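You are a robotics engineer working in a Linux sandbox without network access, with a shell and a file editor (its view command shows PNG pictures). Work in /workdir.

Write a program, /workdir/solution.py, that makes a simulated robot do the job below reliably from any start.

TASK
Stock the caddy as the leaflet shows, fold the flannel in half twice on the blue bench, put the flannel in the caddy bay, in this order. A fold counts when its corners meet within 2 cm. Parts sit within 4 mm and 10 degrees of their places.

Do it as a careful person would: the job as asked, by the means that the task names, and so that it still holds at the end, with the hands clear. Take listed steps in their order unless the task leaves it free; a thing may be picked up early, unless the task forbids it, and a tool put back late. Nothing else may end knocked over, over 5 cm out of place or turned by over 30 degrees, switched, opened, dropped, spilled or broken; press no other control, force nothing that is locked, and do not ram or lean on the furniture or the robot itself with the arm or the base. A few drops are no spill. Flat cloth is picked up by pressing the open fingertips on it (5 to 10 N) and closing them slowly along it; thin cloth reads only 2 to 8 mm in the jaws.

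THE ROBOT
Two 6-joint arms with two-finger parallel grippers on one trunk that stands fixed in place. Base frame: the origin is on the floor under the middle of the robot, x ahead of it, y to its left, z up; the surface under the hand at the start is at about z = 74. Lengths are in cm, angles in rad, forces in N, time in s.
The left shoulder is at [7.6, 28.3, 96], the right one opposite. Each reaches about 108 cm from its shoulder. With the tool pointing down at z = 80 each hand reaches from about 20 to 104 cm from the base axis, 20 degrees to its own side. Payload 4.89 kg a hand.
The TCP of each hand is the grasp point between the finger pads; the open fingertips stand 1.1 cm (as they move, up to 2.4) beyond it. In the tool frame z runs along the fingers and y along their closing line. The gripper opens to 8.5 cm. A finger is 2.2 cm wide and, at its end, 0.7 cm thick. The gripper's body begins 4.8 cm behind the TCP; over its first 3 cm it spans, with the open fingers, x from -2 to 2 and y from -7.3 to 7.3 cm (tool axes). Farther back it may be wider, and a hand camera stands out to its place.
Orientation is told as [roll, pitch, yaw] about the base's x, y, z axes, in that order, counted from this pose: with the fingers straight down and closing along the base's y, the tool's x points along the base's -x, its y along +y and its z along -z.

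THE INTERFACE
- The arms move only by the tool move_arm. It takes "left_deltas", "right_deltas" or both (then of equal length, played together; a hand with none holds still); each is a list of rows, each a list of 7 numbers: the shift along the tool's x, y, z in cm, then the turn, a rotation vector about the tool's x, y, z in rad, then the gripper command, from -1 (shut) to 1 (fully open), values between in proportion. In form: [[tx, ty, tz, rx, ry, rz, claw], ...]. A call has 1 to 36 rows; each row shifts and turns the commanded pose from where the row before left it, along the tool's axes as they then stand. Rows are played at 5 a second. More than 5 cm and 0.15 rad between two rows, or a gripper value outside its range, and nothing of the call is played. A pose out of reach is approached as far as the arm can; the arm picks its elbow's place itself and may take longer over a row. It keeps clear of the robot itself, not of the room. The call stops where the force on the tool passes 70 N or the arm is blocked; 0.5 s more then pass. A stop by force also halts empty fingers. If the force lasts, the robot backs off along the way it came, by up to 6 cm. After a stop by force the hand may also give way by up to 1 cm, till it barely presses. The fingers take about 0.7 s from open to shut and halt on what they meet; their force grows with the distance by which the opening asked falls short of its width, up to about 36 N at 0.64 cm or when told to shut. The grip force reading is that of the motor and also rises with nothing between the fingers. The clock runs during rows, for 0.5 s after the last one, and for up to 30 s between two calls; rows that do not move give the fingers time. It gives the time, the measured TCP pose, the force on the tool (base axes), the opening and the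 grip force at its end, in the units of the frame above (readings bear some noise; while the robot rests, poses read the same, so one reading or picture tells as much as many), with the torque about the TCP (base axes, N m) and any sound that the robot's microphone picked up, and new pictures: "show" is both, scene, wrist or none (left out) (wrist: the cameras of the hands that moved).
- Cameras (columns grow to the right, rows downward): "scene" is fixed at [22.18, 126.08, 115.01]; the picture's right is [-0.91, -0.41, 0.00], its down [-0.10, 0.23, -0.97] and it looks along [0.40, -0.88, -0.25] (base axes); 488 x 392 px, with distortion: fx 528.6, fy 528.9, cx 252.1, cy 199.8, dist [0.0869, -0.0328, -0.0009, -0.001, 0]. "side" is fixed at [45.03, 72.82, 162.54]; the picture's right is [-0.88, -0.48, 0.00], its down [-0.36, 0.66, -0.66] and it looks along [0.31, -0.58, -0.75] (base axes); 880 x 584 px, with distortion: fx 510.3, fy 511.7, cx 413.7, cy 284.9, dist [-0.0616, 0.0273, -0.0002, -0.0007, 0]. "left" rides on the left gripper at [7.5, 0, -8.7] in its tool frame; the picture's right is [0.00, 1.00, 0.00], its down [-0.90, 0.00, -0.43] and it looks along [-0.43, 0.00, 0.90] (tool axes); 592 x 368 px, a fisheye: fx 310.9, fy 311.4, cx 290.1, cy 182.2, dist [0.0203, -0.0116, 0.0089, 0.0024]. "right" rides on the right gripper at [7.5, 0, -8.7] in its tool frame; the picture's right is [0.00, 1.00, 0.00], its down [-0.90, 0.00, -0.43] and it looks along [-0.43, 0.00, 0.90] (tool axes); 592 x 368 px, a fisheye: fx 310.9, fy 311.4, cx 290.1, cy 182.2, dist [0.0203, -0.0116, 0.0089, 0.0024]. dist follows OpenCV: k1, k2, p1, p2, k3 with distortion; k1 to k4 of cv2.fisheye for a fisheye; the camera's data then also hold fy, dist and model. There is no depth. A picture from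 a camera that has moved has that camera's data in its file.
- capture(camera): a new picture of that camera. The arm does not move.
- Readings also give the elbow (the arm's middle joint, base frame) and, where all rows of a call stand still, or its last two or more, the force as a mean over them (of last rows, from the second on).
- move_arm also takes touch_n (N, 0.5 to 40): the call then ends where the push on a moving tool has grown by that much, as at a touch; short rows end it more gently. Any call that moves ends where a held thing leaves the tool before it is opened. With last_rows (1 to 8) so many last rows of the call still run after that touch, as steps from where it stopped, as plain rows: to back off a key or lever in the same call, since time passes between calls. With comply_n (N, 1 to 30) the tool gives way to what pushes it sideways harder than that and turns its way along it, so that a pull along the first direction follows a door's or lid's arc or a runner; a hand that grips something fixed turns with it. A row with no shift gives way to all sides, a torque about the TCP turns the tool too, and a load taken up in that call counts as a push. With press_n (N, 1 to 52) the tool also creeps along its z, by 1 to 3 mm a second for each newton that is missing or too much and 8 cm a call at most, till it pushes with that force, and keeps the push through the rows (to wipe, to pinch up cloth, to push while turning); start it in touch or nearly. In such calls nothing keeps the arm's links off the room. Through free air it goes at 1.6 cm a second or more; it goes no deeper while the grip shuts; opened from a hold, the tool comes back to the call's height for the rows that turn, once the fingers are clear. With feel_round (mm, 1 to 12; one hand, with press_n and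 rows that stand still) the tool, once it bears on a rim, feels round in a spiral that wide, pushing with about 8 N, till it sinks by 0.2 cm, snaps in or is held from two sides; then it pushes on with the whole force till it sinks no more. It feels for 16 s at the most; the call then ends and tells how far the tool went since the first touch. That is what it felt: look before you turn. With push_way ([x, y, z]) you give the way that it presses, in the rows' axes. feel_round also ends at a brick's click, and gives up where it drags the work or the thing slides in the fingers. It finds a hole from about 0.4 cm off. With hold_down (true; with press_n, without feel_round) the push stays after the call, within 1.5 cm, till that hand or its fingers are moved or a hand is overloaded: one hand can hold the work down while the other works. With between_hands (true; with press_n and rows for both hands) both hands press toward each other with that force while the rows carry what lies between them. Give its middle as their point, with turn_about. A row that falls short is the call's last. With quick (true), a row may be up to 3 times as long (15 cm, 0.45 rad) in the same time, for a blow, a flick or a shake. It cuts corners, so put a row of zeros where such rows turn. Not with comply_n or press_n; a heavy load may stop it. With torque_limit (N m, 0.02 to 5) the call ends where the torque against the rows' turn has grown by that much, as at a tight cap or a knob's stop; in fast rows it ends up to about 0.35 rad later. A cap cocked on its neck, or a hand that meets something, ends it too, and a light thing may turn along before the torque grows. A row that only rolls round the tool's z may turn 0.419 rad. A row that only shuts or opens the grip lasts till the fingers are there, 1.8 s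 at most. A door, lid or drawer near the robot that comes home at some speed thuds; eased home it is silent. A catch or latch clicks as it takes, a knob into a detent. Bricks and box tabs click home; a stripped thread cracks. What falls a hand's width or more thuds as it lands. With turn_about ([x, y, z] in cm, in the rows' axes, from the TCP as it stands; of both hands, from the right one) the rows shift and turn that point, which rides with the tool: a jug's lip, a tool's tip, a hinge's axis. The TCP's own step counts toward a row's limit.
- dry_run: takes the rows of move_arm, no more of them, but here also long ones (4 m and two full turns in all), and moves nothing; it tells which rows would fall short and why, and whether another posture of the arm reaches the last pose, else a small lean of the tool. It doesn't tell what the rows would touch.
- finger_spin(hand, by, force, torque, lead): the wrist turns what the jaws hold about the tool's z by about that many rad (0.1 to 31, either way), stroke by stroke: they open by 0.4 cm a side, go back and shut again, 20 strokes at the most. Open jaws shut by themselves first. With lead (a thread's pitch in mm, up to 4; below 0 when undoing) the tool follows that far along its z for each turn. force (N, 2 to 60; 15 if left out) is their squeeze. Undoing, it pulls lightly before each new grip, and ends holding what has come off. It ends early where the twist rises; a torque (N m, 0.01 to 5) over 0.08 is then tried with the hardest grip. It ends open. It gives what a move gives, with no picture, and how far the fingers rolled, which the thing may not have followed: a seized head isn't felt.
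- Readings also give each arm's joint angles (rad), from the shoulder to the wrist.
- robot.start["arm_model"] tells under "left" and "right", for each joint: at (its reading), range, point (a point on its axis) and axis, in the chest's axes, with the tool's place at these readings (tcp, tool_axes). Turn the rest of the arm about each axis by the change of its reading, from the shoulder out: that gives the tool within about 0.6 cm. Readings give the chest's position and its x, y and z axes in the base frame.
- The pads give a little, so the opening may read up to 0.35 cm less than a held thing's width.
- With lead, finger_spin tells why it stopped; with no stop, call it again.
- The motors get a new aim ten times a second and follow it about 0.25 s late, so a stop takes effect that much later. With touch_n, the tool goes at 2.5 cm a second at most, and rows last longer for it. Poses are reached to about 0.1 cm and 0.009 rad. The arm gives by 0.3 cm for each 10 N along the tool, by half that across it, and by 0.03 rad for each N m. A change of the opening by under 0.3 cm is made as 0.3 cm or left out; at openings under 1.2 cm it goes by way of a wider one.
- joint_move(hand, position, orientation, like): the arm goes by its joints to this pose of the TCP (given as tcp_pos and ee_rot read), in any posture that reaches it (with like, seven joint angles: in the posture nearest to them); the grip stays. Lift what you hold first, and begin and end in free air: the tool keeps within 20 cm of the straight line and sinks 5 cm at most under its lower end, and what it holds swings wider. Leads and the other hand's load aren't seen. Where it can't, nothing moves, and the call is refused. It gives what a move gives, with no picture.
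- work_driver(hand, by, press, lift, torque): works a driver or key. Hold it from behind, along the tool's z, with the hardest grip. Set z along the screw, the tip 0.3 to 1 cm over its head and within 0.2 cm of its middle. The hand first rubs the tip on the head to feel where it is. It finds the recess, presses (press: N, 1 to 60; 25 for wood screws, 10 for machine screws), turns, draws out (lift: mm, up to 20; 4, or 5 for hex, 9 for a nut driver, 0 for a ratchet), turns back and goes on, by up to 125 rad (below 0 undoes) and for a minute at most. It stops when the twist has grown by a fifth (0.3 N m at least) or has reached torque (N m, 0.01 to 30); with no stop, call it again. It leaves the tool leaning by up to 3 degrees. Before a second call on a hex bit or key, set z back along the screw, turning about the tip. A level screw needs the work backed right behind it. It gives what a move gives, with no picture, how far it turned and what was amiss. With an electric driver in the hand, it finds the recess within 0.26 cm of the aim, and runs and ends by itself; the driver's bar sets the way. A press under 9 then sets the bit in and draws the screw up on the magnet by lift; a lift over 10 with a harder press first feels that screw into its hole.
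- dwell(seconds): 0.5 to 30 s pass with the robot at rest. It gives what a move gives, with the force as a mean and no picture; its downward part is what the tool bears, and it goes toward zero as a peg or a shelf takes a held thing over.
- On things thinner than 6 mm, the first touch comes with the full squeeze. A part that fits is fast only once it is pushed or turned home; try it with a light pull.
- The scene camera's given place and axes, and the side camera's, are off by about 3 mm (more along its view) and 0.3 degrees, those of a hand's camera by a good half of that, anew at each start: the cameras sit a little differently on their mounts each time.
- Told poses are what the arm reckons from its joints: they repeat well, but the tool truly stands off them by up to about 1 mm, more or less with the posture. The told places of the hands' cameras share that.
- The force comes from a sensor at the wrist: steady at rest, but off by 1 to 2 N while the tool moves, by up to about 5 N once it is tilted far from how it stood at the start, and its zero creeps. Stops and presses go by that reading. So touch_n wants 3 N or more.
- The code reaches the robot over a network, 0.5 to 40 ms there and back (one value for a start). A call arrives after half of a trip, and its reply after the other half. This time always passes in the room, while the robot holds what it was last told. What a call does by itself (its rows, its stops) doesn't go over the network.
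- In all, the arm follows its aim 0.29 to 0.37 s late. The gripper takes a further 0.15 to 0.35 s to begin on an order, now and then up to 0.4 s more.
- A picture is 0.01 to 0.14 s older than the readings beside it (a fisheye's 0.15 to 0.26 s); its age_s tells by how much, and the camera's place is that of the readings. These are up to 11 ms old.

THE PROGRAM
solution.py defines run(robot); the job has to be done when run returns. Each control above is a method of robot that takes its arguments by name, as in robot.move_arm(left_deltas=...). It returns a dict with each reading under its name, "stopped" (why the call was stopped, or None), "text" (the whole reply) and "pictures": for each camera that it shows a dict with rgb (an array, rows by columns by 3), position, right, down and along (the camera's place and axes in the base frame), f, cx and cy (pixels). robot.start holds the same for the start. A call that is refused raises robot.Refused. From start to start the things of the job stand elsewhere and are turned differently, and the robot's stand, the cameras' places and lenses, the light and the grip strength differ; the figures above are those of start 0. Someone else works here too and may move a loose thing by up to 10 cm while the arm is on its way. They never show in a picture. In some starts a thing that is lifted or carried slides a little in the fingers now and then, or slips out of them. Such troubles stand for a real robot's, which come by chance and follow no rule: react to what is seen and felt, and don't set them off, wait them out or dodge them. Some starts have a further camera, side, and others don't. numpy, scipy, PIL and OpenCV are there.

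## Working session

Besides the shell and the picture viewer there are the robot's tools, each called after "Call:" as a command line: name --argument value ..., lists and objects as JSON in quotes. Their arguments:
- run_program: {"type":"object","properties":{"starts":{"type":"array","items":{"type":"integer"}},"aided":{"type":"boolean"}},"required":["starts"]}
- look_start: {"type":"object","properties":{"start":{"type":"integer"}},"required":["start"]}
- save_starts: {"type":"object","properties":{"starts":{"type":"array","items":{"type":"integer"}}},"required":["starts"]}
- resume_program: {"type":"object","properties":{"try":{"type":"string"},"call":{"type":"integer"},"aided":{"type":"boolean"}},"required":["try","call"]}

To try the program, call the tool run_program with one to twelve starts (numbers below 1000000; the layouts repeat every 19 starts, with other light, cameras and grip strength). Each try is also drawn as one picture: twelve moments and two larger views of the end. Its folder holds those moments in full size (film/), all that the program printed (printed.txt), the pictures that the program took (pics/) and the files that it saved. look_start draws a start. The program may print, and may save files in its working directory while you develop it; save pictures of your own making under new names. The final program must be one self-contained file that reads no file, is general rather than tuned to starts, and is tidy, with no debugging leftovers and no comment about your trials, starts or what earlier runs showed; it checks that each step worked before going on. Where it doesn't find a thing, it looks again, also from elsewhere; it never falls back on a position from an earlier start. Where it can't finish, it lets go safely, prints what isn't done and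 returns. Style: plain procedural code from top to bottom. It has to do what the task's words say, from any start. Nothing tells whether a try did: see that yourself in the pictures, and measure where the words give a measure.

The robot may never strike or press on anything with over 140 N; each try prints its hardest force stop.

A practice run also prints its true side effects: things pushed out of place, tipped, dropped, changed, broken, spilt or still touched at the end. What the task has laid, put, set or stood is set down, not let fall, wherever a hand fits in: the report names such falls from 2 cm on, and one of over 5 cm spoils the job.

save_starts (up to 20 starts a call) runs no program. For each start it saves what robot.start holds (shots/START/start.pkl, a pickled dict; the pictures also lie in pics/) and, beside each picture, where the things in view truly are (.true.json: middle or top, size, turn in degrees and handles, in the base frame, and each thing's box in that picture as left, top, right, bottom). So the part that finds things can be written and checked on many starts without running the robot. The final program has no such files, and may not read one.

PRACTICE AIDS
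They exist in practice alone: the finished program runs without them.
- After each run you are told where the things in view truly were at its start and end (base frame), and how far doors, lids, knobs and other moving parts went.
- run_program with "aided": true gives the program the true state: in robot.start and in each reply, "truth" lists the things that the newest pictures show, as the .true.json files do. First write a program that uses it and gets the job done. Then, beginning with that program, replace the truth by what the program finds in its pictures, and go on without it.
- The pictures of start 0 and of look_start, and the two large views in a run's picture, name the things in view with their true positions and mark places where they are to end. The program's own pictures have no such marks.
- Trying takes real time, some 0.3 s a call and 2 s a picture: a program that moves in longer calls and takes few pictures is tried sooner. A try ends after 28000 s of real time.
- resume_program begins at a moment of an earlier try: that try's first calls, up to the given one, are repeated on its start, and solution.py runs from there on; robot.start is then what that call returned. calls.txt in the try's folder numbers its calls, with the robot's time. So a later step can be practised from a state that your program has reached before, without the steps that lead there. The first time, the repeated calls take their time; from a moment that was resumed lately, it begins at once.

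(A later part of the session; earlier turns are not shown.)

Call:
run_program --starts '[0,1,5,7]' --aided true

```text
start 0: the program ran to its end; ended at 287 s after 200 calls; force stops 0; side effects: none; picture: runs/005_start0/film.png
truly, at the start (base frame, cm): cream jar middle [77.6, 42.9, 76.3], turned -107.0 degrees; welt brush middle [89.7, 31.7, 75.9], turned -58.0 degrees; suede eraser middle [73.2, 13.4, 75.7], turned 69.0 degrees; white dauber middle [62.6, 19.9, 76.9], turned -127.0 degrees; red dauber middle [77.7, 27.4, 76.9], turned 180.0 degrees; flannel middle [91.1, 15.1, 75.8], its own corners [[97.4, 22.6, 74.4], [95.0, 13.3, 74.1], [95.9, 4.3, 76.1], [80.1, 21.1, 74.1]], 28% lying open; blue bench top [94.7, -9.7, 74.0], turned -90.0 degrees; caddy bay top [86.2, -43.2, 74.5], turned -90.0 degrees; dauber block middle [67.2, 7.3, 75.0], turned -90.0 degrees; shine caddy middle [82.4, -43.2, 75.5], turned -90.0 degrees
truly, at the end (base frame, cm): cream jar middle [70.9, -35.3, 76.8], turned -137.0 degrees; welt brush middle [72.9, -44.5, 76.4], turned -90.0 degrees; suede eraser middle [68.9, -44.3, 76.2], turned 90.0 degrees; white dauber middle [69.0, -51.7, 77.3], turned -142.0 degrees; red dauber middle [72.9, -51.7, 77.3], turned 156.0 degrees; flannel middle [91.1, 15.1, 75.8], its own corners [[97.4, 22.6, 74.4], [95.0, 13.3, 74.1], [95.9, 4.3, 76.1], [80.1, 21.1, 74.1]], 28% lying open; blue bench top [94.7, -9.7, 74.0], turned -90.0 degrees; caddy bay top [86.2, -43.2, 74.5], turned -90.0 degrees; shine caddy middle [82.4, -43.2, 75.5], turned -90.0 degrees

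start 1: the program ran to its end; ended at 317 s after 228 calls; force stops 0; side effects: none; picture: runs/005_start1/film.png
truly, at the start (base frame, cm): cream jar middle [62.1, 40.6, 76.3], turned -107.0 degrees; welt brush middle [63.0, 31.6, 75.9], turned -71.0 degrees; suede eraser middle [87.3, 38.1, 75.7], turned -105.0 degrees; white dauber middle [64.5, 19.8, 76.9], turned 90.0 degrees; red dauber middle [76.9, 3.0, 76.9], turned 136.0 degrees; flannel middle [87.3, 19.4, 76.3], its own corners [[94.9, 27.5, 76.5], [90.5, 17.7, 74.1], [92.4, 9.9, 77.1], [80.1, 23.9, 74.1]], 26% lying open; blue bench top [89.7, -4.7, 74.0], turned -90.0 degrees; caddy bay top [81.2, -38.2, 74.5], turned -90.0 degrees; dauber block middle [62.2, 12.3, 75.0], turned -90.0 degrees; shine caddy middle [77.4, -38.2, 75.5], turned -90.0 degrees; laces middle [67.2, 71.5, 74.9], turned -85.0 degrees
truly, at the end (base frame, cm): cream jar middle [65.8, -30.4, 76.7], turned -179.0 degrees; welt brush middle [67.7, -39.3, 76.4], turned -90.0 degrees; suede eraser middle [64.0, -39.3, 76.2], turned -90.0 degrees; white dauber middle [64.0, -46.8, 77.3], turned 59.0 degrees; red dauber middle [67.9, -46.9, 77.3], turned 121.0 degrees; flannel middle [87.3, 19.4, 76.3], its own corners [[94.9, 27.5, 76.5], [90.5, 17.7, 74.1], [92.4, 9.9, 77.1], [80.1, 23.9, 74.1]], 26% lying open; blue bench top [89.7, -4.7, 74.0], turned -90.0 degrees; caddy bay top [81.2, -38.2, 74.5], turned -90.0 degrees; shine caddy middle [77.4, -38.2, 75.5], turned -90.0 degrees; dauber block middle [62.2, 12.3, 75.0], turned -90.0 degrees
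the jar slipped out of the fingers

start 5: the program ran to its end; ended at 282 s after 198 calls; force stops 0; side effects: none; picture: runs/005_start5/film.png
truly, at the start (base frame, cm): cream jar middle [73.0, 40.6, 76.3], turned 112.0 degrees; welt brush middle [60.1, 1.9, 75.9], turned 171.0 degrees; suede eraser middle [59.6, 38.3, 75.7], turned -129.0 degrees; white dauber middle [66.2, 10.3, 76.9], turned 159.0 degrees; red dauber middle [52.3, 36.2, 76.9], turned -95.0 degrees; flannel middle [83.3, 26.8, 76.0], its own corners [[90.0, 32.5, 78.1], [88.4, 26.2, 74.1], [89.1, 18.3, 76.2], [75.2, 30.9, 74.1]], 26% lying open; blue bench top [84.7, 0.3, 74.0], turned -90.0 degrees; caddy bay top [76.2, -33.2, 74.5], turned -90.0 degrees; shine caddy middle [72.4, -33.2, 75.5], turned -90.0 degrees; dauber block middle [57.2, 17.3, 75.0], turned -90.0 degrees; leaflet middle [100.9, -26.1, 87.3], turned -91.0 degrees
truly, at the end (base frame, cm): cream jar middle [60.9, -25.3, 76.8], turned 82.0 degrees; welt brush middle [62.6, -34.4, 76.4], turned 90.0 degrees; suede eraser middle [59.0, -34.2, 76.2], turned -90.0 degrees; white dauber middle [58.9, -41.8, 77.3], turned 144.0 degrees; red dauber middle [62.7, -41.9, 77.3], turned -141.0 degrees; flannel middle [83.3, 26.8, 76.0], its own corners [[90.0, 32.5, 78.1], [88.4, 26.2, 74.1], [89.1, 18.3, 76.2], [75.2, 30.9, 74.1]], 26% lying open; blue bench top [84.7, 0.3, 74.0], turned -90.0 degrees; caddy bay top [76.2, -33.2, 74.5], turned -90.0 degrees; dauber block middle [57.2, 17.3, 75.0], turned -90.0 degrees; shine caddy middle [72.4, -33.2, 75.5], turned -90.0 degrees

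start 7: the program ran to its end; ended at 406 s after 309 calls; force stops 0; side effects: none; picture: runs/005_start7/film.png
truly, at the start (base frame, cm): cream jar middle [71.7, 31.9, 76.3], turned -10.0 degrees; welt brush middle [84.9, 39.0, 75.9], turned 157.0 degrees; suede eraser middle [76.8, 23.5, 75.7], turned 119.0 degrees; white dauber middle [63.7, 17.5, 76.9], turned 159.0 degrees; red dauber middle [74.8, 0.1, 76.9], turned -2.0 degrees; flannel middle [87.9, 21.2, 76.1], its own corners [[97.9, 24.9, 74.1], [88.8, 18.2, 74.1], [86.0, 8.7, 76.6], [83.3, 29.4, 74.1]], 26% lying open; blue bench top [94.7, -9.7, 74.0], turned -90.0 degrees; caddy bay top [86.2, -43.2, 74.5], turned -90.0 degrees; dauber block middle [67.2, 7.3, 75.0], turned -90.0 degrees; laces middle [72.2, 66.5, 74.9], turned -85.0 degrees; nail tin middle [82.2, 66.5, 74.8], turned -90.0 degrees
truly, at the end (base frame, cm): cream jar middle [70.9, -35.4, 76.8], turned -41.0 degrees; welt brush middle [72.8, -44.4, 76.4], turned 90.0 degrees; suede eraser middle [63.4, -39.9, 75.1], turned 83.0 degrees; white dauber middle [63.7, 17.5, 76.9], turned 159.0 degrees; red dauber middle [73.5, -28.9, 75.0], turned -171.0 degrees; flannel middle [74.6, -33.7, 77.1], its own corners [[74.2, -19.0, 74.1], [78.8, -20.2, 74.1], [61.5, -38.7, 74.1], [65.0, -44.0, 75.7]], 36% lying open; blue bench top [94.7, -9.7, 74.0], turned -90.0 degrees; caddy bay top [86.2, -43.2, 74.5], turned -90.0 degrees; shine caddy middle [82.4, -43.2, 75.5], turned -90.0 degrees
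the eraser does not go into its pocket
the fingers met something beside the eraser
the fingers met something beside the eraser
the fingers met something beside the eraser
the fingers met something beside the eraser
END the eraser is not in the caddy
```

```bash
cd /workdir; ls; wc -l src/*.py dev/*.py; cat src/a_core.py
```

```text
all.py
build.py
dev
devcam.py
mont.py
off.py
pics
runs
shots
solution.py
src
start0
t1.py
t2.py
t3.py
truth.py
v
  339 src/a_core.py
  102 src/b_caddy.py
  145 src/c_parts.py
  285 src/d_stock.py
   17 dev/e1.py
   21 dev/e2.py
   17 dev/e3.py
   48 dev/lib0.py
   95 dev/lib1.py
    8 dev/m1.py
 1077 total
"""Stock the shoe-shine caddy, spread and fold the flannel, and lay it in the caddy's bay.

Lengths are in cm, angles in rad, all in the base frame. Everything is found with the hand cameras.
"""
import math
import time, pickle  #DEV

import cv2
import numpy as np
from scipy import ndimage
from scipy.optimize import least_squares
from scipy.spatial.transform import Rotation

BENCH_Z = 74.0
UP = np.array([0.0, 0.0, 1.0])
DOWN = np.diag([-1.0, 1.0, -1.0])
HANDS = ("left", "right")
OTHER = {"left": "right", "right": "left"}
SIDE = {"left": 1.0, "right": -1.0}
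CAMERA_AT = np.array([7.5, 0.0, -8.7])
OPEN = 8.5

state = {}
np.set_printoptions(precision=2, suppress=True, linewidth=200)  #DEV
def log(*a):  #DEV
    if 'logf' in state: print(f"[{state['reply']['time']:.0f}|{state['calls']}|{time.time()-state['t0']:.0f}]", *a, file=state['logf'], flush=True)  #DEV


class Trouble(Exception):
    """A step did not work out."""


# ---------------------------------------------------------------- geometry

def unit(v):
    return np.asarray(v, float) / (np.linalg.norm(v) + 1e-12)


def heading(angle):
    return np.array([math.cos(angle), math.sin(angle)])


def bearing(v):
    return math.atan2(v[1], v[0])


def across(v):
    return np.array([-v[1], v[0]])


def wrap(angle, period=2 * math.pi):
    return (angle + period / 2) % period - period / 2


def at_height(xy, z):
    return np.array([xy[0], xy[1], z], float)


def spin(rotvec):
    return Rotation.from_rotvec(rotvec).as_matrix()


def angle_between(a, b):
    return Rotation.from_matrix(a.T @ b).magnitude()


def tool_axes(yaw=0.0, lean=(0.0, 0.0)):
    """Fingers down, turned by yaw, then their tips swung toward `lean` by its length."""
    return spin([lean[1], -lean[0], 0.0]) @ spin(yaw * UP) @ DOWN


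def yaw_and_lean(axes):
    lean = unit(axes[:2, 2]) * math.acos(np.clip(-axes[2, 2], -1, 1))
    return bearing((spin([-lean[1], lean[0], 0.0]) @ axes @ DOWN)[:, 0]), lean


def tip_length(width):
    """How far the fingertips stand beyond the TCP at this opening."""
    return math.sqrt(5.73 ** 2 - (width / 2 - 0.54) ** 2) - 3.27


def shoulder(hand):
    return np.array([6.0, 42.0 * SIDE[hand], 96.0])


def spare_reach(hand, position, axes):
    """Length left in the arm at this pose; negative where the pose cannot be taken."""
    wrist = position - 24.2 * axes[:, 2] - shoulder(hand)
    distance = np.hypot(*wrist[:2])
    if distance < 30:
        return -1.0
    plane = bearing(wrist) + SIDE[hand] * math.asin(13.4 / distance)
    normal = at_height(across(heading(plane)), 0)
    link = np.cross(axes[:, 2], normal)
    if np.linalg.norm(link) < 0.35 or abs(wrap(yaw_and_lean(axes)[0] - plane)) > 2.8:
        return -1.0
    return 81.7 - np.linalg.norm(wrist - (wrist @ normal) * normal - 10.0 * unit(link))


def outward(hand, xy):
    return unit(np.asarray(xy)[:2] - shoulder(hand)[:2])


# ---------------------------------------------------------------- moving the arms

def note(reply):
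    state["reply"] = reply
    state["calls"] += 1  #DEV
    if reply.get("truth"): state["T"].update({t["name"]: t for t in reply["truth"]})  #DEV
    for hand in HANDS:
        axes = Rotation.from_euler("xyz", reply[hand + "_ee_rot"]).as_matrix() @ DOWN
        state["pose"][hand] = (np.array(reply[hand + "_tcp_pos"], float), axes)
    return reply


def begin(robot):
    state.update(robot=robot, pose={}, mount={hand: np.zeros(6) for hand in HANDS})
    state.update(calls=-1, T={}, t0=time.time(), logf=open("log.txt", "w"), shots=0)  #DEV
    note(robot.start)
    state["asked"] = {hand: min(opening(hand), OPEN) for hand in HANDS}


def place_of(hand):
    return state["pose"][hand][0]


def axes_of(hand):
    return state["pose"][hand][1]


def opening(hand):
    return state["reply"][hand + "_width"]


def play(tracks, **options):
    """Plays lists of (position, axes, opening), one entry a row. Tells whether nothing stopped them."""
    count = max(len(track) for track in tracks.values())
    tracks = {hand: track + track[-1:] * (count - len(track)) for hand, track in tracks.items()}
    before = dict(state["pose"])
    for first in range(0, count, 36):
        deltas = {}
        for hand, track in tracks.items():
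            rows = []
            for position, axes, width in track[first:first + 36]:
                last_position, last_axes = before[hand]
                turn = Rotation.from_matrix(last_axes.T @ axes).as_rotvec()
                row = [*last_axes.T @ (position - last_position), *turn, np.clip(2 * width / OPEN - 1, -1, 1)]
                rows.append([float(value) for value in row])
                before[hand] = (position, axes)
                state["asked"][hand] = width
            deltas[hand + "_deltas"] = rows
        reply = note(state["robot"].move_arm(**deltas, show="none", **options))
        for h in tracks: log("   mv", h, place_of(h), "err", place_of(h) - before[h][0], f"{angle_between(axes_of(h), before[h][1]):.3f}", "ypl", np.r_[yaw_and_lean(axes_of(h))], "F", reply[h + "_contact_force"], "w", opening(h), reply[h + "_grip_force"], (reply["stopped"] or "")[:110], options or "", [v for k, v in reply.items() if "sound" in k or "heard" in k] or "")  #DEV
        if reply["stopped"]:
            return False
    return True


def travel(ways, step=4.0, rest=0, **options):
    """Takes the hands together through lists of (position, axes, opening); None keeps a value."""
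    now = {hand: (*state["pose"][hand], state["asked"][hand]) for hand in ways}
    tracks = {hand: [] for hand in ways}
    for index in range(max(len(way) for way in ways.values())):
        goals, count = {}, 1
        for hand, way in ways.items():
            wish = (*way[min(index, len(way) - 1)], None, None)
            goals[hand] = [old if new is None else new for old, new in zip(now[hand], wish)]
            turn = np.r_[yaw_and_lean(goals[hand][1])] - np.r_[yaw_and_lean(now[hand][1])]
            count = max(count, math.ceil(np.linalg.norm(goals[hand][0] - now[hand][0]) / step),
                        math.ceil((abs(turn[0]) + np.linalg.norm(turn[1:])) / 0.14))
        for hand in ways:
            start, end = (np.r_[(pose[0], *yaw_and_lean(pose[1]))] for pose in (now[hand], goals[hand]))
            for mix in np.linspace(start, end, count + 1)[1:]:
                tracks[hand].append((mix[:3], tool_axes(mix[3], mix[4:]), goals[hand][2]))
        now = goals
    return play({hand: track + track[-1:] * rest for hand, track in tracks.items()}, **options)


def move(hand, position=None, axes=None, width=None, **options):
    return travel({hand: [(position, axes, width)]}, **options)


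def settle(hand, position, axes):
    """Trims away what is left of the pose error."""
    for _ in range(4):
        tip_error = place_of(hand) - position + 5 * (axes_of(hand) - axes)[:, 2]
        if np.linalg.norm(tip_error) < 0.04 and angle_between(axes_of(hand), axes) < 0.006:
            break
        move(hand, position, axes, rest=1)


def route(hand, position, axes, height, width=None):
    """Way points that go up to `height`, across and down again."""
    start = place_of(hand)
    way = [(at_height(start, height),)] if start[2] < height - 0.5 else []
    way.append((at_height(position, max(height, position[2])), axes, width))
    return way + ([(position,)] if position[2] < height else [])


def park(*hands):
    ways = {hand: route(hand, np.array([48.0, 38.0 * SIDE[hand], 104.0]), tool_axes(), BENCH_Z + 14) for hand in hands
            if np.linalg.norm(place_of(hand) - [48.0, 38.0 * SIDE[hand], 104.0]) > 1}
    if ways:
        travel(ways, step=4.8)


# ---------------------------------------------------------------- pictures

def mounted(view, mount):
    """The camera's place and axes, corrected for how it sits on the hand."""
    position, axes = view["told"]
    return {**view, "position": position + axes @ mount[:3], "axes": axes @ spin(mount[3:])}


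def project(view, points):
    local = (np.asarray(points, float) - view["position"]) @ view["axes"]
    radius = np.hypot(local[..., 0], local[..., 1]) + 1e-9
    angle = np.arctan2(radius, local[..., 2])
    bent = angle * np.polyval([*view["dist"][::-1], 1.0], angle ** 2)
    return view["centre"] + view["focal"] * local[..., :2] * (bent / radius)[..., None]


def rays(view, pixels):
    flat = (np.asarray(pixels, float) - view["centre"]) / view["focal"]
    bent = np.linalg.norm(flat, axis=-1) + 1e-9
    angle = bent
    for _ in range(5):
        angle = bent / np.polyval([*view["dist"][::-1], 1.0], angle ** 2)
    local = np.concatenate([flat * (np.sin(angle) / bent)[..., None], np.cos(angle)[..., None]], -1)
    return local @ view["axes"].T


def on_level(view, pixels, z):
    ray = rays(view, pixels)
    return view["position"] + ray * ((z - view["position"][2]) / np.minimum(ray[..., 2], -1e-3))[..., None]


def sample(image, pixels, outside=0.0):
    return ndimage.map_coordinates(np.asarray(image, np.float32), [pixels[..., 1], pixels[..., 0]], order=1, cval=outside)


def box_points(xs, ys, zs):
    return np.array([[x, y, z] for x in xs for y in ys for z in zs], float)


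def hull_mask(view, clouds, margin=0):
    mask = np.zeros(view["rgb"].shape[:2], np.uint8)
    for cloud in clouds:
        cv2.fillConvexPoly(mask, cv2.convexHull(np.round(project(view, cloud)).astype(np.int32)), 1)
    return cv2.dilate(mask, disc(margin)) > 0


def disc(radius):
    return cv2.getStructuringElement(cv2.MORPH_ELLIPSE, (2 * int(radius) + 1,) * 2)


def finger_clouds(position, axes, width):
    """Convex point sets that cover the fingers and their links."""
    half, tip, clouds = width / 2, tip_length(width), []
    for side in (-1, 1):
        end = box_points((-1.1, 1.1), (side * half, side * (half + 0.75)), (tip,))
        root = box_points((-1.1, 1.1), (side * half, side * (half + 1.3)), (tip - 3.8,))
        knuckle = box_points((-1.9, 1.9), (side * (half + 0.1), side * (half + 3.3)), (tip - 3.9,))
        base = box_points((-2.0, 2.0), (side * 0.5, side * 7.0), (-4.8, -7.0))
        clouds += [np.vstack([end, root]), np.vstack([knuckle, base])]
    return [position + cloud @ axes.T for cloud in clouds]


def make_view(picture, hand, pose, width):
    """A picture with its camera, and with its colours taken relative to the bench's blue."""
    axes = np.array([picture["right"], picture["down"], picture["along"]], float).T
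    view = mounted({"rgb": np.asarray(picture["rgb"]), "told": (np.array(picture["position"], float), axes),
                    "centre": np.array([picture["cx"], picture["cy"]]), "dist": list(picture["dist"]),
                    "focal": np.array([picture["f"], picture["fy"]]), "pose": pose}, state["mount"][hand])
    colour = cv2.GaussianBlur(view["rgb"].astype(np.float32), (0, 0), 0.8) + 1
    blue = (colour[..., 2] > 1.3 * colour[..., 0]) & (colour[..., 2] > 1.1 * colour[..., 1]) & (colour[..., 2] > 40)
    if blue.mean() > 0.04 or ("blue", hand) not in state:
        state["blue", hand] = np.median(colour[blue], 0) if blue.any() else np.array([70.0, 87.0, 107.0])
    colour /= state["blue", hand]
    logs = np.log(colour)
    view.update(colour=colour, red=logs[..., 0] - logs[..., 1], blue=logs[..., 2] - logs[..., 1], light=logs[..., 1])
    view["seen"] = ~hull_mask(view, finger_clouds(*pose, width), 7)
    view["bench"] = (np.abs(view["red"] - view["blue"]) < 0.2) & (np.abs(view["blue"]) < 0.14) & view["seen"]
    return view


def look(hand):
    reply = state["robot"].capture(camera=hand)
    picture = reply["pictures"][hand]
    state["calls"] += 1; state["shots"] += 1  #DEV
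    if reply.get("truth"): state["T"].update({t["name"]: t for t in reply["truth"]})  #DEV
    pickle.dump((picture, hand, state["pose"][hand], opening(hand), state["mount"][hand], reply.get("truth")), open(f"v{state['calls']:04d}.pkl", "wb"))  #DEV
    log("   look", hand)  #DEV
    return make_view(picture, hand, state["pose"][hand], opening(hand))


def camera_pose(camera, yaw=0.0, lean=(0.0, 0.0)):
    axes = tool_axes(yaw, lean)
    return np.asarray(camera, float) - axes @ CAMERA_AT, axes


# ---------------------------------------------------------------- maps of the bench

CELL = 0.25
MAP_ORIGIN = np.array([40.0, -80.0])
MAP_XY = MAP_ORIGIN + CELL * np.stack(np.mgrid[:380, :640], -1)


def to_map(view, image, z=BENCH_Z):
    points = np.concatenate([MAP_XY, np.full(MAP_XY.shape[:2] + (1,), z)], -1)
    return sample(image, project(view, points))


def map_value(grid, xy, outside=0.0):
    return sample(grid, ((np.asarray(xy)[..., :2] - MAP_ORIGIN) / CELL)[..., ::-1], outside)


def largest(mask):
    labels, count = ndimage.label(mask)
    return labels == 1 + np.argmax(np.bincount(labels.ravel())[1:]) if count else np.zeros_like(mask, bool)


def filled_hull(mask):
    hull = np.zeros(mask.shape, np.uint8)
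    if mask.any():
        cv2.fillConvexPoly(hull, cv2.convexHull(np.argwhere(mask)[:, ::-1].astype(np.int32)), 1)
    return hull > 0


def bare_bench(views):
    """Map of where some picture shows the bare blue top."""
    bare = np.any([to_map(view, view["bench"]) > 0.5 for view in views], 0).astype(np.uint8)
    return cv2.morphologyEx(cv2.morphologyEx(bare, cv2.MORPH_CLOSE, disc(1)), cv2.MORPH_OPEN, disc(2)) > 0


def depth_inside(mask):
    return ndimage.distance_transform_edt(mask) * CELL
```

```bash
cd /workdir; cat src/b_caddy.py src/c_parts.py
```

```text
# ---------------------------------------------------------------- finding the caddy

# The caddy's own frame: x from the pockets toward the bay, origin in its middle.
CADDY_SIZE = np.array([30.5, 22.5])
DECK = 2.3
BAY_MIDDLE = np.array([3.8, 0.0])
POCKETS = {"jar": ((-11.52, 7.77), (4.6,)), "brush": ((-9.71, -1.1), (2.84, 9.3)),
           "eraser": ((-13.51, -1.1), (2.25, 5.03)),
           "white dauber": ((-13.41, -8.57), (1.72,)), "red dauber": ((-9.61, -8.57), (1.72,))}


def from_caddy(caddy, points):
    """Base-frame places of points on the deck; caddy is (x, y, yaw, deck height)."""
    points = np.asarray(points, float)
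    xy = caddy[:2] + points[..., :1] * heading(caddy[2]) + points[..., 1:2] * across(heading(caddy[2]))
    return np.concatenate([xy, np.full(xy.shape[:-1] + (1,), caddy[3])], -1)


def rim_points(names):
    """Points on the pockets' rims, with the direction from the pocket onto the deck."""
    points, normals = [], []
    for name in names:
        middle, size = POCKETS[name]
        if len(size) == 1:
            for angle in np.linspace(0, 2 * math.pi, int(12 + 8 * size[0]), endpoint=False):
                normals.append(heading(angle))
                points.append(middle + heading(angle) * size[0] / 2)
            continue
        for normal in np.array([[1, 0], [-1, 0], [0, 1], [0, -1]]):
            half = abs(across(normal) @ size) / 2 - 0.3
            for offset in np.linspace(-half, half, int(4 + 4 * half)):
                normals.append(normal)
                points.append(middle + normal * size / 2 + across(normal) * offset)
    return np.array(points), np.array(normals, float)


def rim_sightings(view, caddy, names, span):
    """Where the picture steps from dark pocket to light deck, within `span` of each rim point."""
    points, normals = rim_points(names)
    offsets = np.arange(-span - 0.1, span + 0.11, 0.02)
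    pixels = project(view, from_caddy(caddy, points[:, None] + normals[:, None] * offsets[:, None]))
    profile = sample(view["colour"][..., 0], pixels)
    slope = ndimage.gaussian_filter1d(profile, 2.5, axis=1, order=1, mode="nearest")[:, 5:-5] / 0.02
    best = slope.argmax(1)
    rows = np.arange(len(best))
    warmth = sample(view["red"] - view["blue"], pixels[rows, np.minimum(best + 17, len(offsets) - 1)])
    visible = sample(view["seen"], pixels).min(1) > 0.5
    good = visible & (slope[rows, best] > 0.8) & (best > 0) & (best < slope.shape[1] - 1) & (abs(warmth - 1.0) < 0.45)
    return points[good], normals[good], pixels[rows, best + 5][good]


def fit_caddy(views, caddy, names, calibrate=False, spans=(0.7, 0.35, 0.25)):
    """Fits the caddy to its pockets' rims, and with `calibrate` the right camera's mount and the deck height too.

    Gives the caddy, the mount and how many rim points a picture agrees on.
    """
    mount = state["mount"]["right"]

    def unpack(values):
        return (values[:4], values[4:]) if calibrate else (np.r_[values, caddy[3]], mount)

    def misfit(values):
        pose, trial = unpack(values)
        turn = np.array([heading(pose[2]), across(heading(pose[2]))]).T
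        errors = [(((on_level(mounted(view, trial), pixels, pose[3])[:, :2] - pose[:2]) @ turn - points) * normals).sum(1)
                  for view, (points, normals, pixels) in zip(views, sightings)]
        prior = np.r_[trial[:3] / 0.2, trial[3:] / 0.003, (pose[3] - BENCH_Z - DECK) / 0.05] * 0.12
        return np.concatenate(errors + [prior])

    agreeing = 0
    for span in spans:
        sightings = [rim_sightings(mounted(view, mount), caddy, names, span) for view in views]
        start = np.r_[caddy, mount] if calibrate else caddy[:3]
        fit = least_squares(misfit, start, loss="cauchy", f_scale=span / 4, x_scale="jac")
        caddy, mount = unpack(fit.x)
        agreeing = (np.abs(fit.fun[:-7]) < 0.08).sum() / len(views)
    return caddy, mount, agreeing


def spot_caddy(views):
    """Rough pose of the caddy from its outline and its pockets, or None."""
    evidence = 0
    for view in views:
        wood = (abs(view["red"] - 0.53) < 0.13) & (abs(view["blue"] + 0.55) < 0.17)
        evidence = evidence + to_map(view, (2.0 * wood - 1) * view["seen"], BENCH_Z + DECK)
    evidence = np.pad(np.clip(evidence, -1, 1).astype(np.float32), 88)[::2, ::2]
    grid = 2 * CELL * np.stack(np.mgrid[-44:45, -44:45], -1)
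    best = (0.45, None)
    for yaw in np.radians(np.arange(-180, 180, 3)):
        local = grid @ np.array([heading(yaw), across(heading(yaw))]).T
        beyond = (np.abs(local) - CADDY_SIZE / 2).max(-1)
        template = np.where(beyond < 0, 1.0, np.where(beyond < 2, -1.0, 0.0))
        for middle, size in POCKETS.values():
            gap = np.abs(local - middle)
            template[np.hypot(*gap.T).T < size[0] / 2 if len(size) == 1 else (gap < np.array(size) / 2).all(-1)] = -3.0
        score = cv2.matchTemplate(evidence, template.astype(np.float32), cv2.TM_CCORR) / np.abs(template).sum()
        if score.max() > best[0]:
            cell = np.array(np.unravel_index(score.argmax(), score.shape))
            best = (score.max(), np.r_[MAP_ORIGIN + 2 * CELL * cell, yaw, BENCH_Z + DECK])
    return best[1]


# ---------------------------------------------------------------- finding the parts

def rings(*levels):
    return np.array([[*radius * heading(angle), z] for radius, z in levels
                     for angle in np.linspace(0, 2 * math.pi, 24, endpoint=False)])


def slab(length, width, low, high, bevel=0.0):
    sizes = np.array([length, width, high - low]) / 2
    cuts = [sizes - bevel * (1 - axis) for axis in np.eye(3)]
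    return np.vstack([box_points(*[(-half, half) for half in cut]) for cut in cuts]) + UP * (low + high) / 2


# Ranges of log red/green, log blue/green and log brightness, relative to the bench.
COLOURS = {"gold": ((0.2, 0.56), (-3.0, -0.75), (-1.2, 2.0)), "label": ((0.12, 0.6), (-0.48, -0.15), (-2.5, 0.7)),
           "wood": ((0.24, 0.46), (-0.6, -0.33), (-1.6, 0.5)), "bristle": ((0.13, 0.4), (-0.39, -0.15), (-3.0, -0.3)),
           "rubber": ((0.17, 0.33), (-0.6, -0.39), (-0.9, 1.2)), "white": ((0.11, 0.27), (-0.35, -0.17), (-0.2, 1.3)),
           "red": ((0.62, 2.0), (-0.56, -0.05), (-1.8, 0.3)), "flannel": ((0.56, 1.3), (-2.5, -0.68), (-3.0, 1.0))}
HANDLE = ("wood", rings((0.75, -2.95), (0.75, 1.45)))
HEAD = rings((1.2, 1.45), (1.2, 2.45), (0.7, 2.95))
UPRIGHT = np.eye(3)
UPSIDE_DOWN = spin([math.pi, 0, 0])
ON_SIDE = spin([math.pi / 2, 0, 0])
ON_END = spin([0, math.pi / 2, 0])
LYING = spin([0, math.pi / 2 - 0.1, 0])

# Convex pieces about the middle of the upright part, the telling colour first, and the ways that it can rest.
PARTS = {
    "jar": ([("gold", rings((2.2, 1.2), (2.2, 2.3))), ("label", rings((2.15, -2.3), (2.15, 1.2)))],
            [UPRIGHT, ON_END, UPSIDE_DOWN]),
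    "brush": ([("bristle", slab(8.2, 2.3, -0.2, 1.9, 0.1)), ("wood", slab(9.0, 2.6, -1.9, -0.2, 0.25))],
              [UPRIGHT, ON_SIDE, UPSIDE_DOWN, ON_END]),
    "eraser": ([("rubber", slab(4.8, 2.0, -1.7, 1.7, 0.05))], [UPRIGHT, ON_SIDE, ON_END]),
    "white dauber": ([("white", HEAD), HANDLE], [UPRIGHT, LYING, UPSIDE_DOWN]),
    "red dauber": ([("red", HEAD), HANDLE], [UPRIGHT, LYING, UPSIDE_DOWN])}
ROUND = ("jar", "white dauber", "red dauber")


def coloured(view, name):
    ranges = zip((view["red"], view["blue"], view["light"]), COLOURS[name])
    return np.all([(low < value) & (value < high) for value, (low, high) in ranges], 0) & view["seen"]


def clouds_of(name, middle, axes):
    return [middle + points @ axes.T for _, points in PARTS[name][0]]


def half_height(name, axes):
    """From the part's middle down to its lowest point."""
    return -np.vstack(clouds_of(name, 0, axes))[:, 2].min()


def evidence_for(view, name):
    """Images of what is not bench, of the part's telling colour, and of where each of the two can be trusted."""
    if name not in view:
        warm = view["colour"][..., 0] - view["colour"][..., 2]
        solid = np.clip(warm / np.maximum(cv2.dilate(warm, disc(3)), 0.3 * np.exp(view["light"]) + 0.05), 0, 1)
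        solid[view["red"] - view["blue"] > 0.6] = np.maximum(solid, 0.6)[view["red"] - view["blue"] > 0.6]
        own = [coloured(view, colour) for colour, _ in PARTS[name][0]]
        foreign = ((solid > 0.6) & ~np.any(own, 0)).astype(np.uint8)
        foreign = cv2.dilate(cv2.morphologyEx(foreign, cv2.MORPH_OPEN, disc(2)), disc(2)) > 0
        view[name] = (solid, cv2.GaussianBlur(own[0].astype(np.float32), (0, 0), 1), view["seen"] & ~foreign, view["seen"])
    return view[name]


def coverage(view, cloud, pixels, softness):
    corners = cv2.convexHull(project(view, cloud).astype(np.float32))[:, 0]
    sides = np.roll(corners, -1, 0) - corners
    normals = sides[:, ::-1] * [1, -1] / (np.linalg.norm(sides, axis=1, keepdims=True) + 1e-6)
    beyond = (pixels @ normals.T - (corners * normals).sum(1)).max(1)
    return 0.5 - 0.5 * np.tanh(beyond / softness)


def fit_part(view, name, pose_of, values, prior=None, rounds=2, steps=8):
    """Tunes the values behind pose_of(values) = (middle, axes) to the picture. Gives them and the match, up to 1."""
    solid, telling, trusted, seen = evidence_for(view, name)

    def drawn(trial):
        clouds = clouds_of(name, *pose_of(trial))
        covers = [coverage(view, cloud, pixels, 0.9 + 0.4 * stride) for cloud in clouds]
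        nearest = np.argmin([np.linalg.norm(cloud.mean(0) - view["position"]) for cloud in clouds])
        return np.max(covers, 0), covers[0] * (1 - covers[nearest]) if nearest else covers[0]

    def misfit(trial):
        whole, key = drawn(trial)
        errors = np.r_[(whole - solid[cells]) * trusted[cells], 0.4 * (key - telling[cells]) * seen[cells]]
        return errors if prior is None else np.r_[errors, prior(trial)]

    values = np.array(values, float)
    for _ in range(rounds):
        near = hull_mask(view, clouds_of(name, *pose_of(values)), 10)
        stride = 1 + int(math.sqrt(near.sum() / 2500))
        cells = tuple(stride * index for index in np.nonzero(near[::stride, ::stride]))
        pixels = np.stack(cells[::-1], 1).astype(np.float32)
        if len(pixels) < 50:
            return values, 0.0
        for _ in range(steps):
            errors = misfit(values)
            slopes = np.array([(misfit(values + nudge) - errors) / 0.01 for nudge in 0.01 * np.eye(len(values))])
            change = np.linalg.solve(slopes @ slopes.T + np.eye(len(values)), -slopes @ errors)
            values += np.clip(change, -0.5, 0.5)
            if np.abs(change).max() < 0.005:
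                break
    whole, key = drawn(values)
    rim = ndimage.binary_dilation(hull_mask(view, clouds_of(name, *pose_of(values))), iterations=6)[cells] * seen[cells]
    shape = np.abs(whole - solid[cells]) * trusted[cells] + whole * ~trusted[cells]
    wrong = (shape * rim).sum() / (whole.sum() + 1) + 0.5 * (np.abs(key - telling[cells]) * rim).sum() / (key.sum() + 0.2 * whole.sum() + 1)
    return values, 1 - wrong - 0.5 * (whole * ~seen[cells]).sum() / (whole.sum() + 1)


def fit_resting(view, name, rest, xy, yaw, **options):
    height = BENCH_Z + half_height(name, rest)

    def pose_of(values):
        return at_height(values, height), spin(values[2] / 3 * UP) @ rest

    values, match = fit_part(view, name, pose_of, [*xy, 3 * yaw], prior=lambda trial: [trial[2] - 3 * yaw], **options)
    middle, axes = pose_of(values)
    return {"name": name, "middle": middle, "axes": axes, "rest": rest, "yaw": values[2] / 3, "match": match}


def spot_part(view, name, allowed):
    """The best match of the part resting on the bench within the map `allowed`, or None."""
    pieces, rests = PARTS[name]
    labels, count = ndimage.label(cv2.morphologyEx(coloured(view, pieces[0][0]).astype(np.uint8), cv2.MORPH_OPEN, disc(1)))
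    guesses = []
    for label in range(1, count + 1):
        pixels = np.argwhere(labels == label)[:, ::-1]
        points = on_level(view, pixels, BENCH_Z + 3)
        area = len(pixels) * (np.linalg.norm(points.mean(0) - view["position"]) / view["focal"][0]) ** 2
        if not 1.2 < area < 50 or map_value(allowed, points.mean(0)[None])[0] < 0.5:
            continue
        for rest in rests:
            key = rest @ pieces[0][1].mean(0)
            seat = on_level(view, pixels.mean(0), BENCH_Z + half_height(name, rest) + key[2])
            turns = 1 if name in ROUND and abs(rest[2, 2]) > 0.9 else 6 if name == "eraser" or abs(rest[2, 2]) > 0.9 else 12
            for yaw in np.arange(turns) * math.pi / 6:
                guesses.append(fit_resting(view, name, rest, (seat - spin(yaw * UP) @ key)[:2], yaw, rounds=1, steps=0))
    guesses.sort(key=lambda part: -part["match"])
    short = [part for rest in rests for part in [guess for guess in guesses if guess["rest"] is rest][:3]]
    fits = [fit_resting(view, name, part["rest"], part["middle"][:2], part["yaw"]) for part in short]
    best = max(fits, key=lambda part: part["match"] + 0.04 * (part["rest"] is UPRIGHT), default=None)
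    return best if best and best["match"] > 0.0 else None
```

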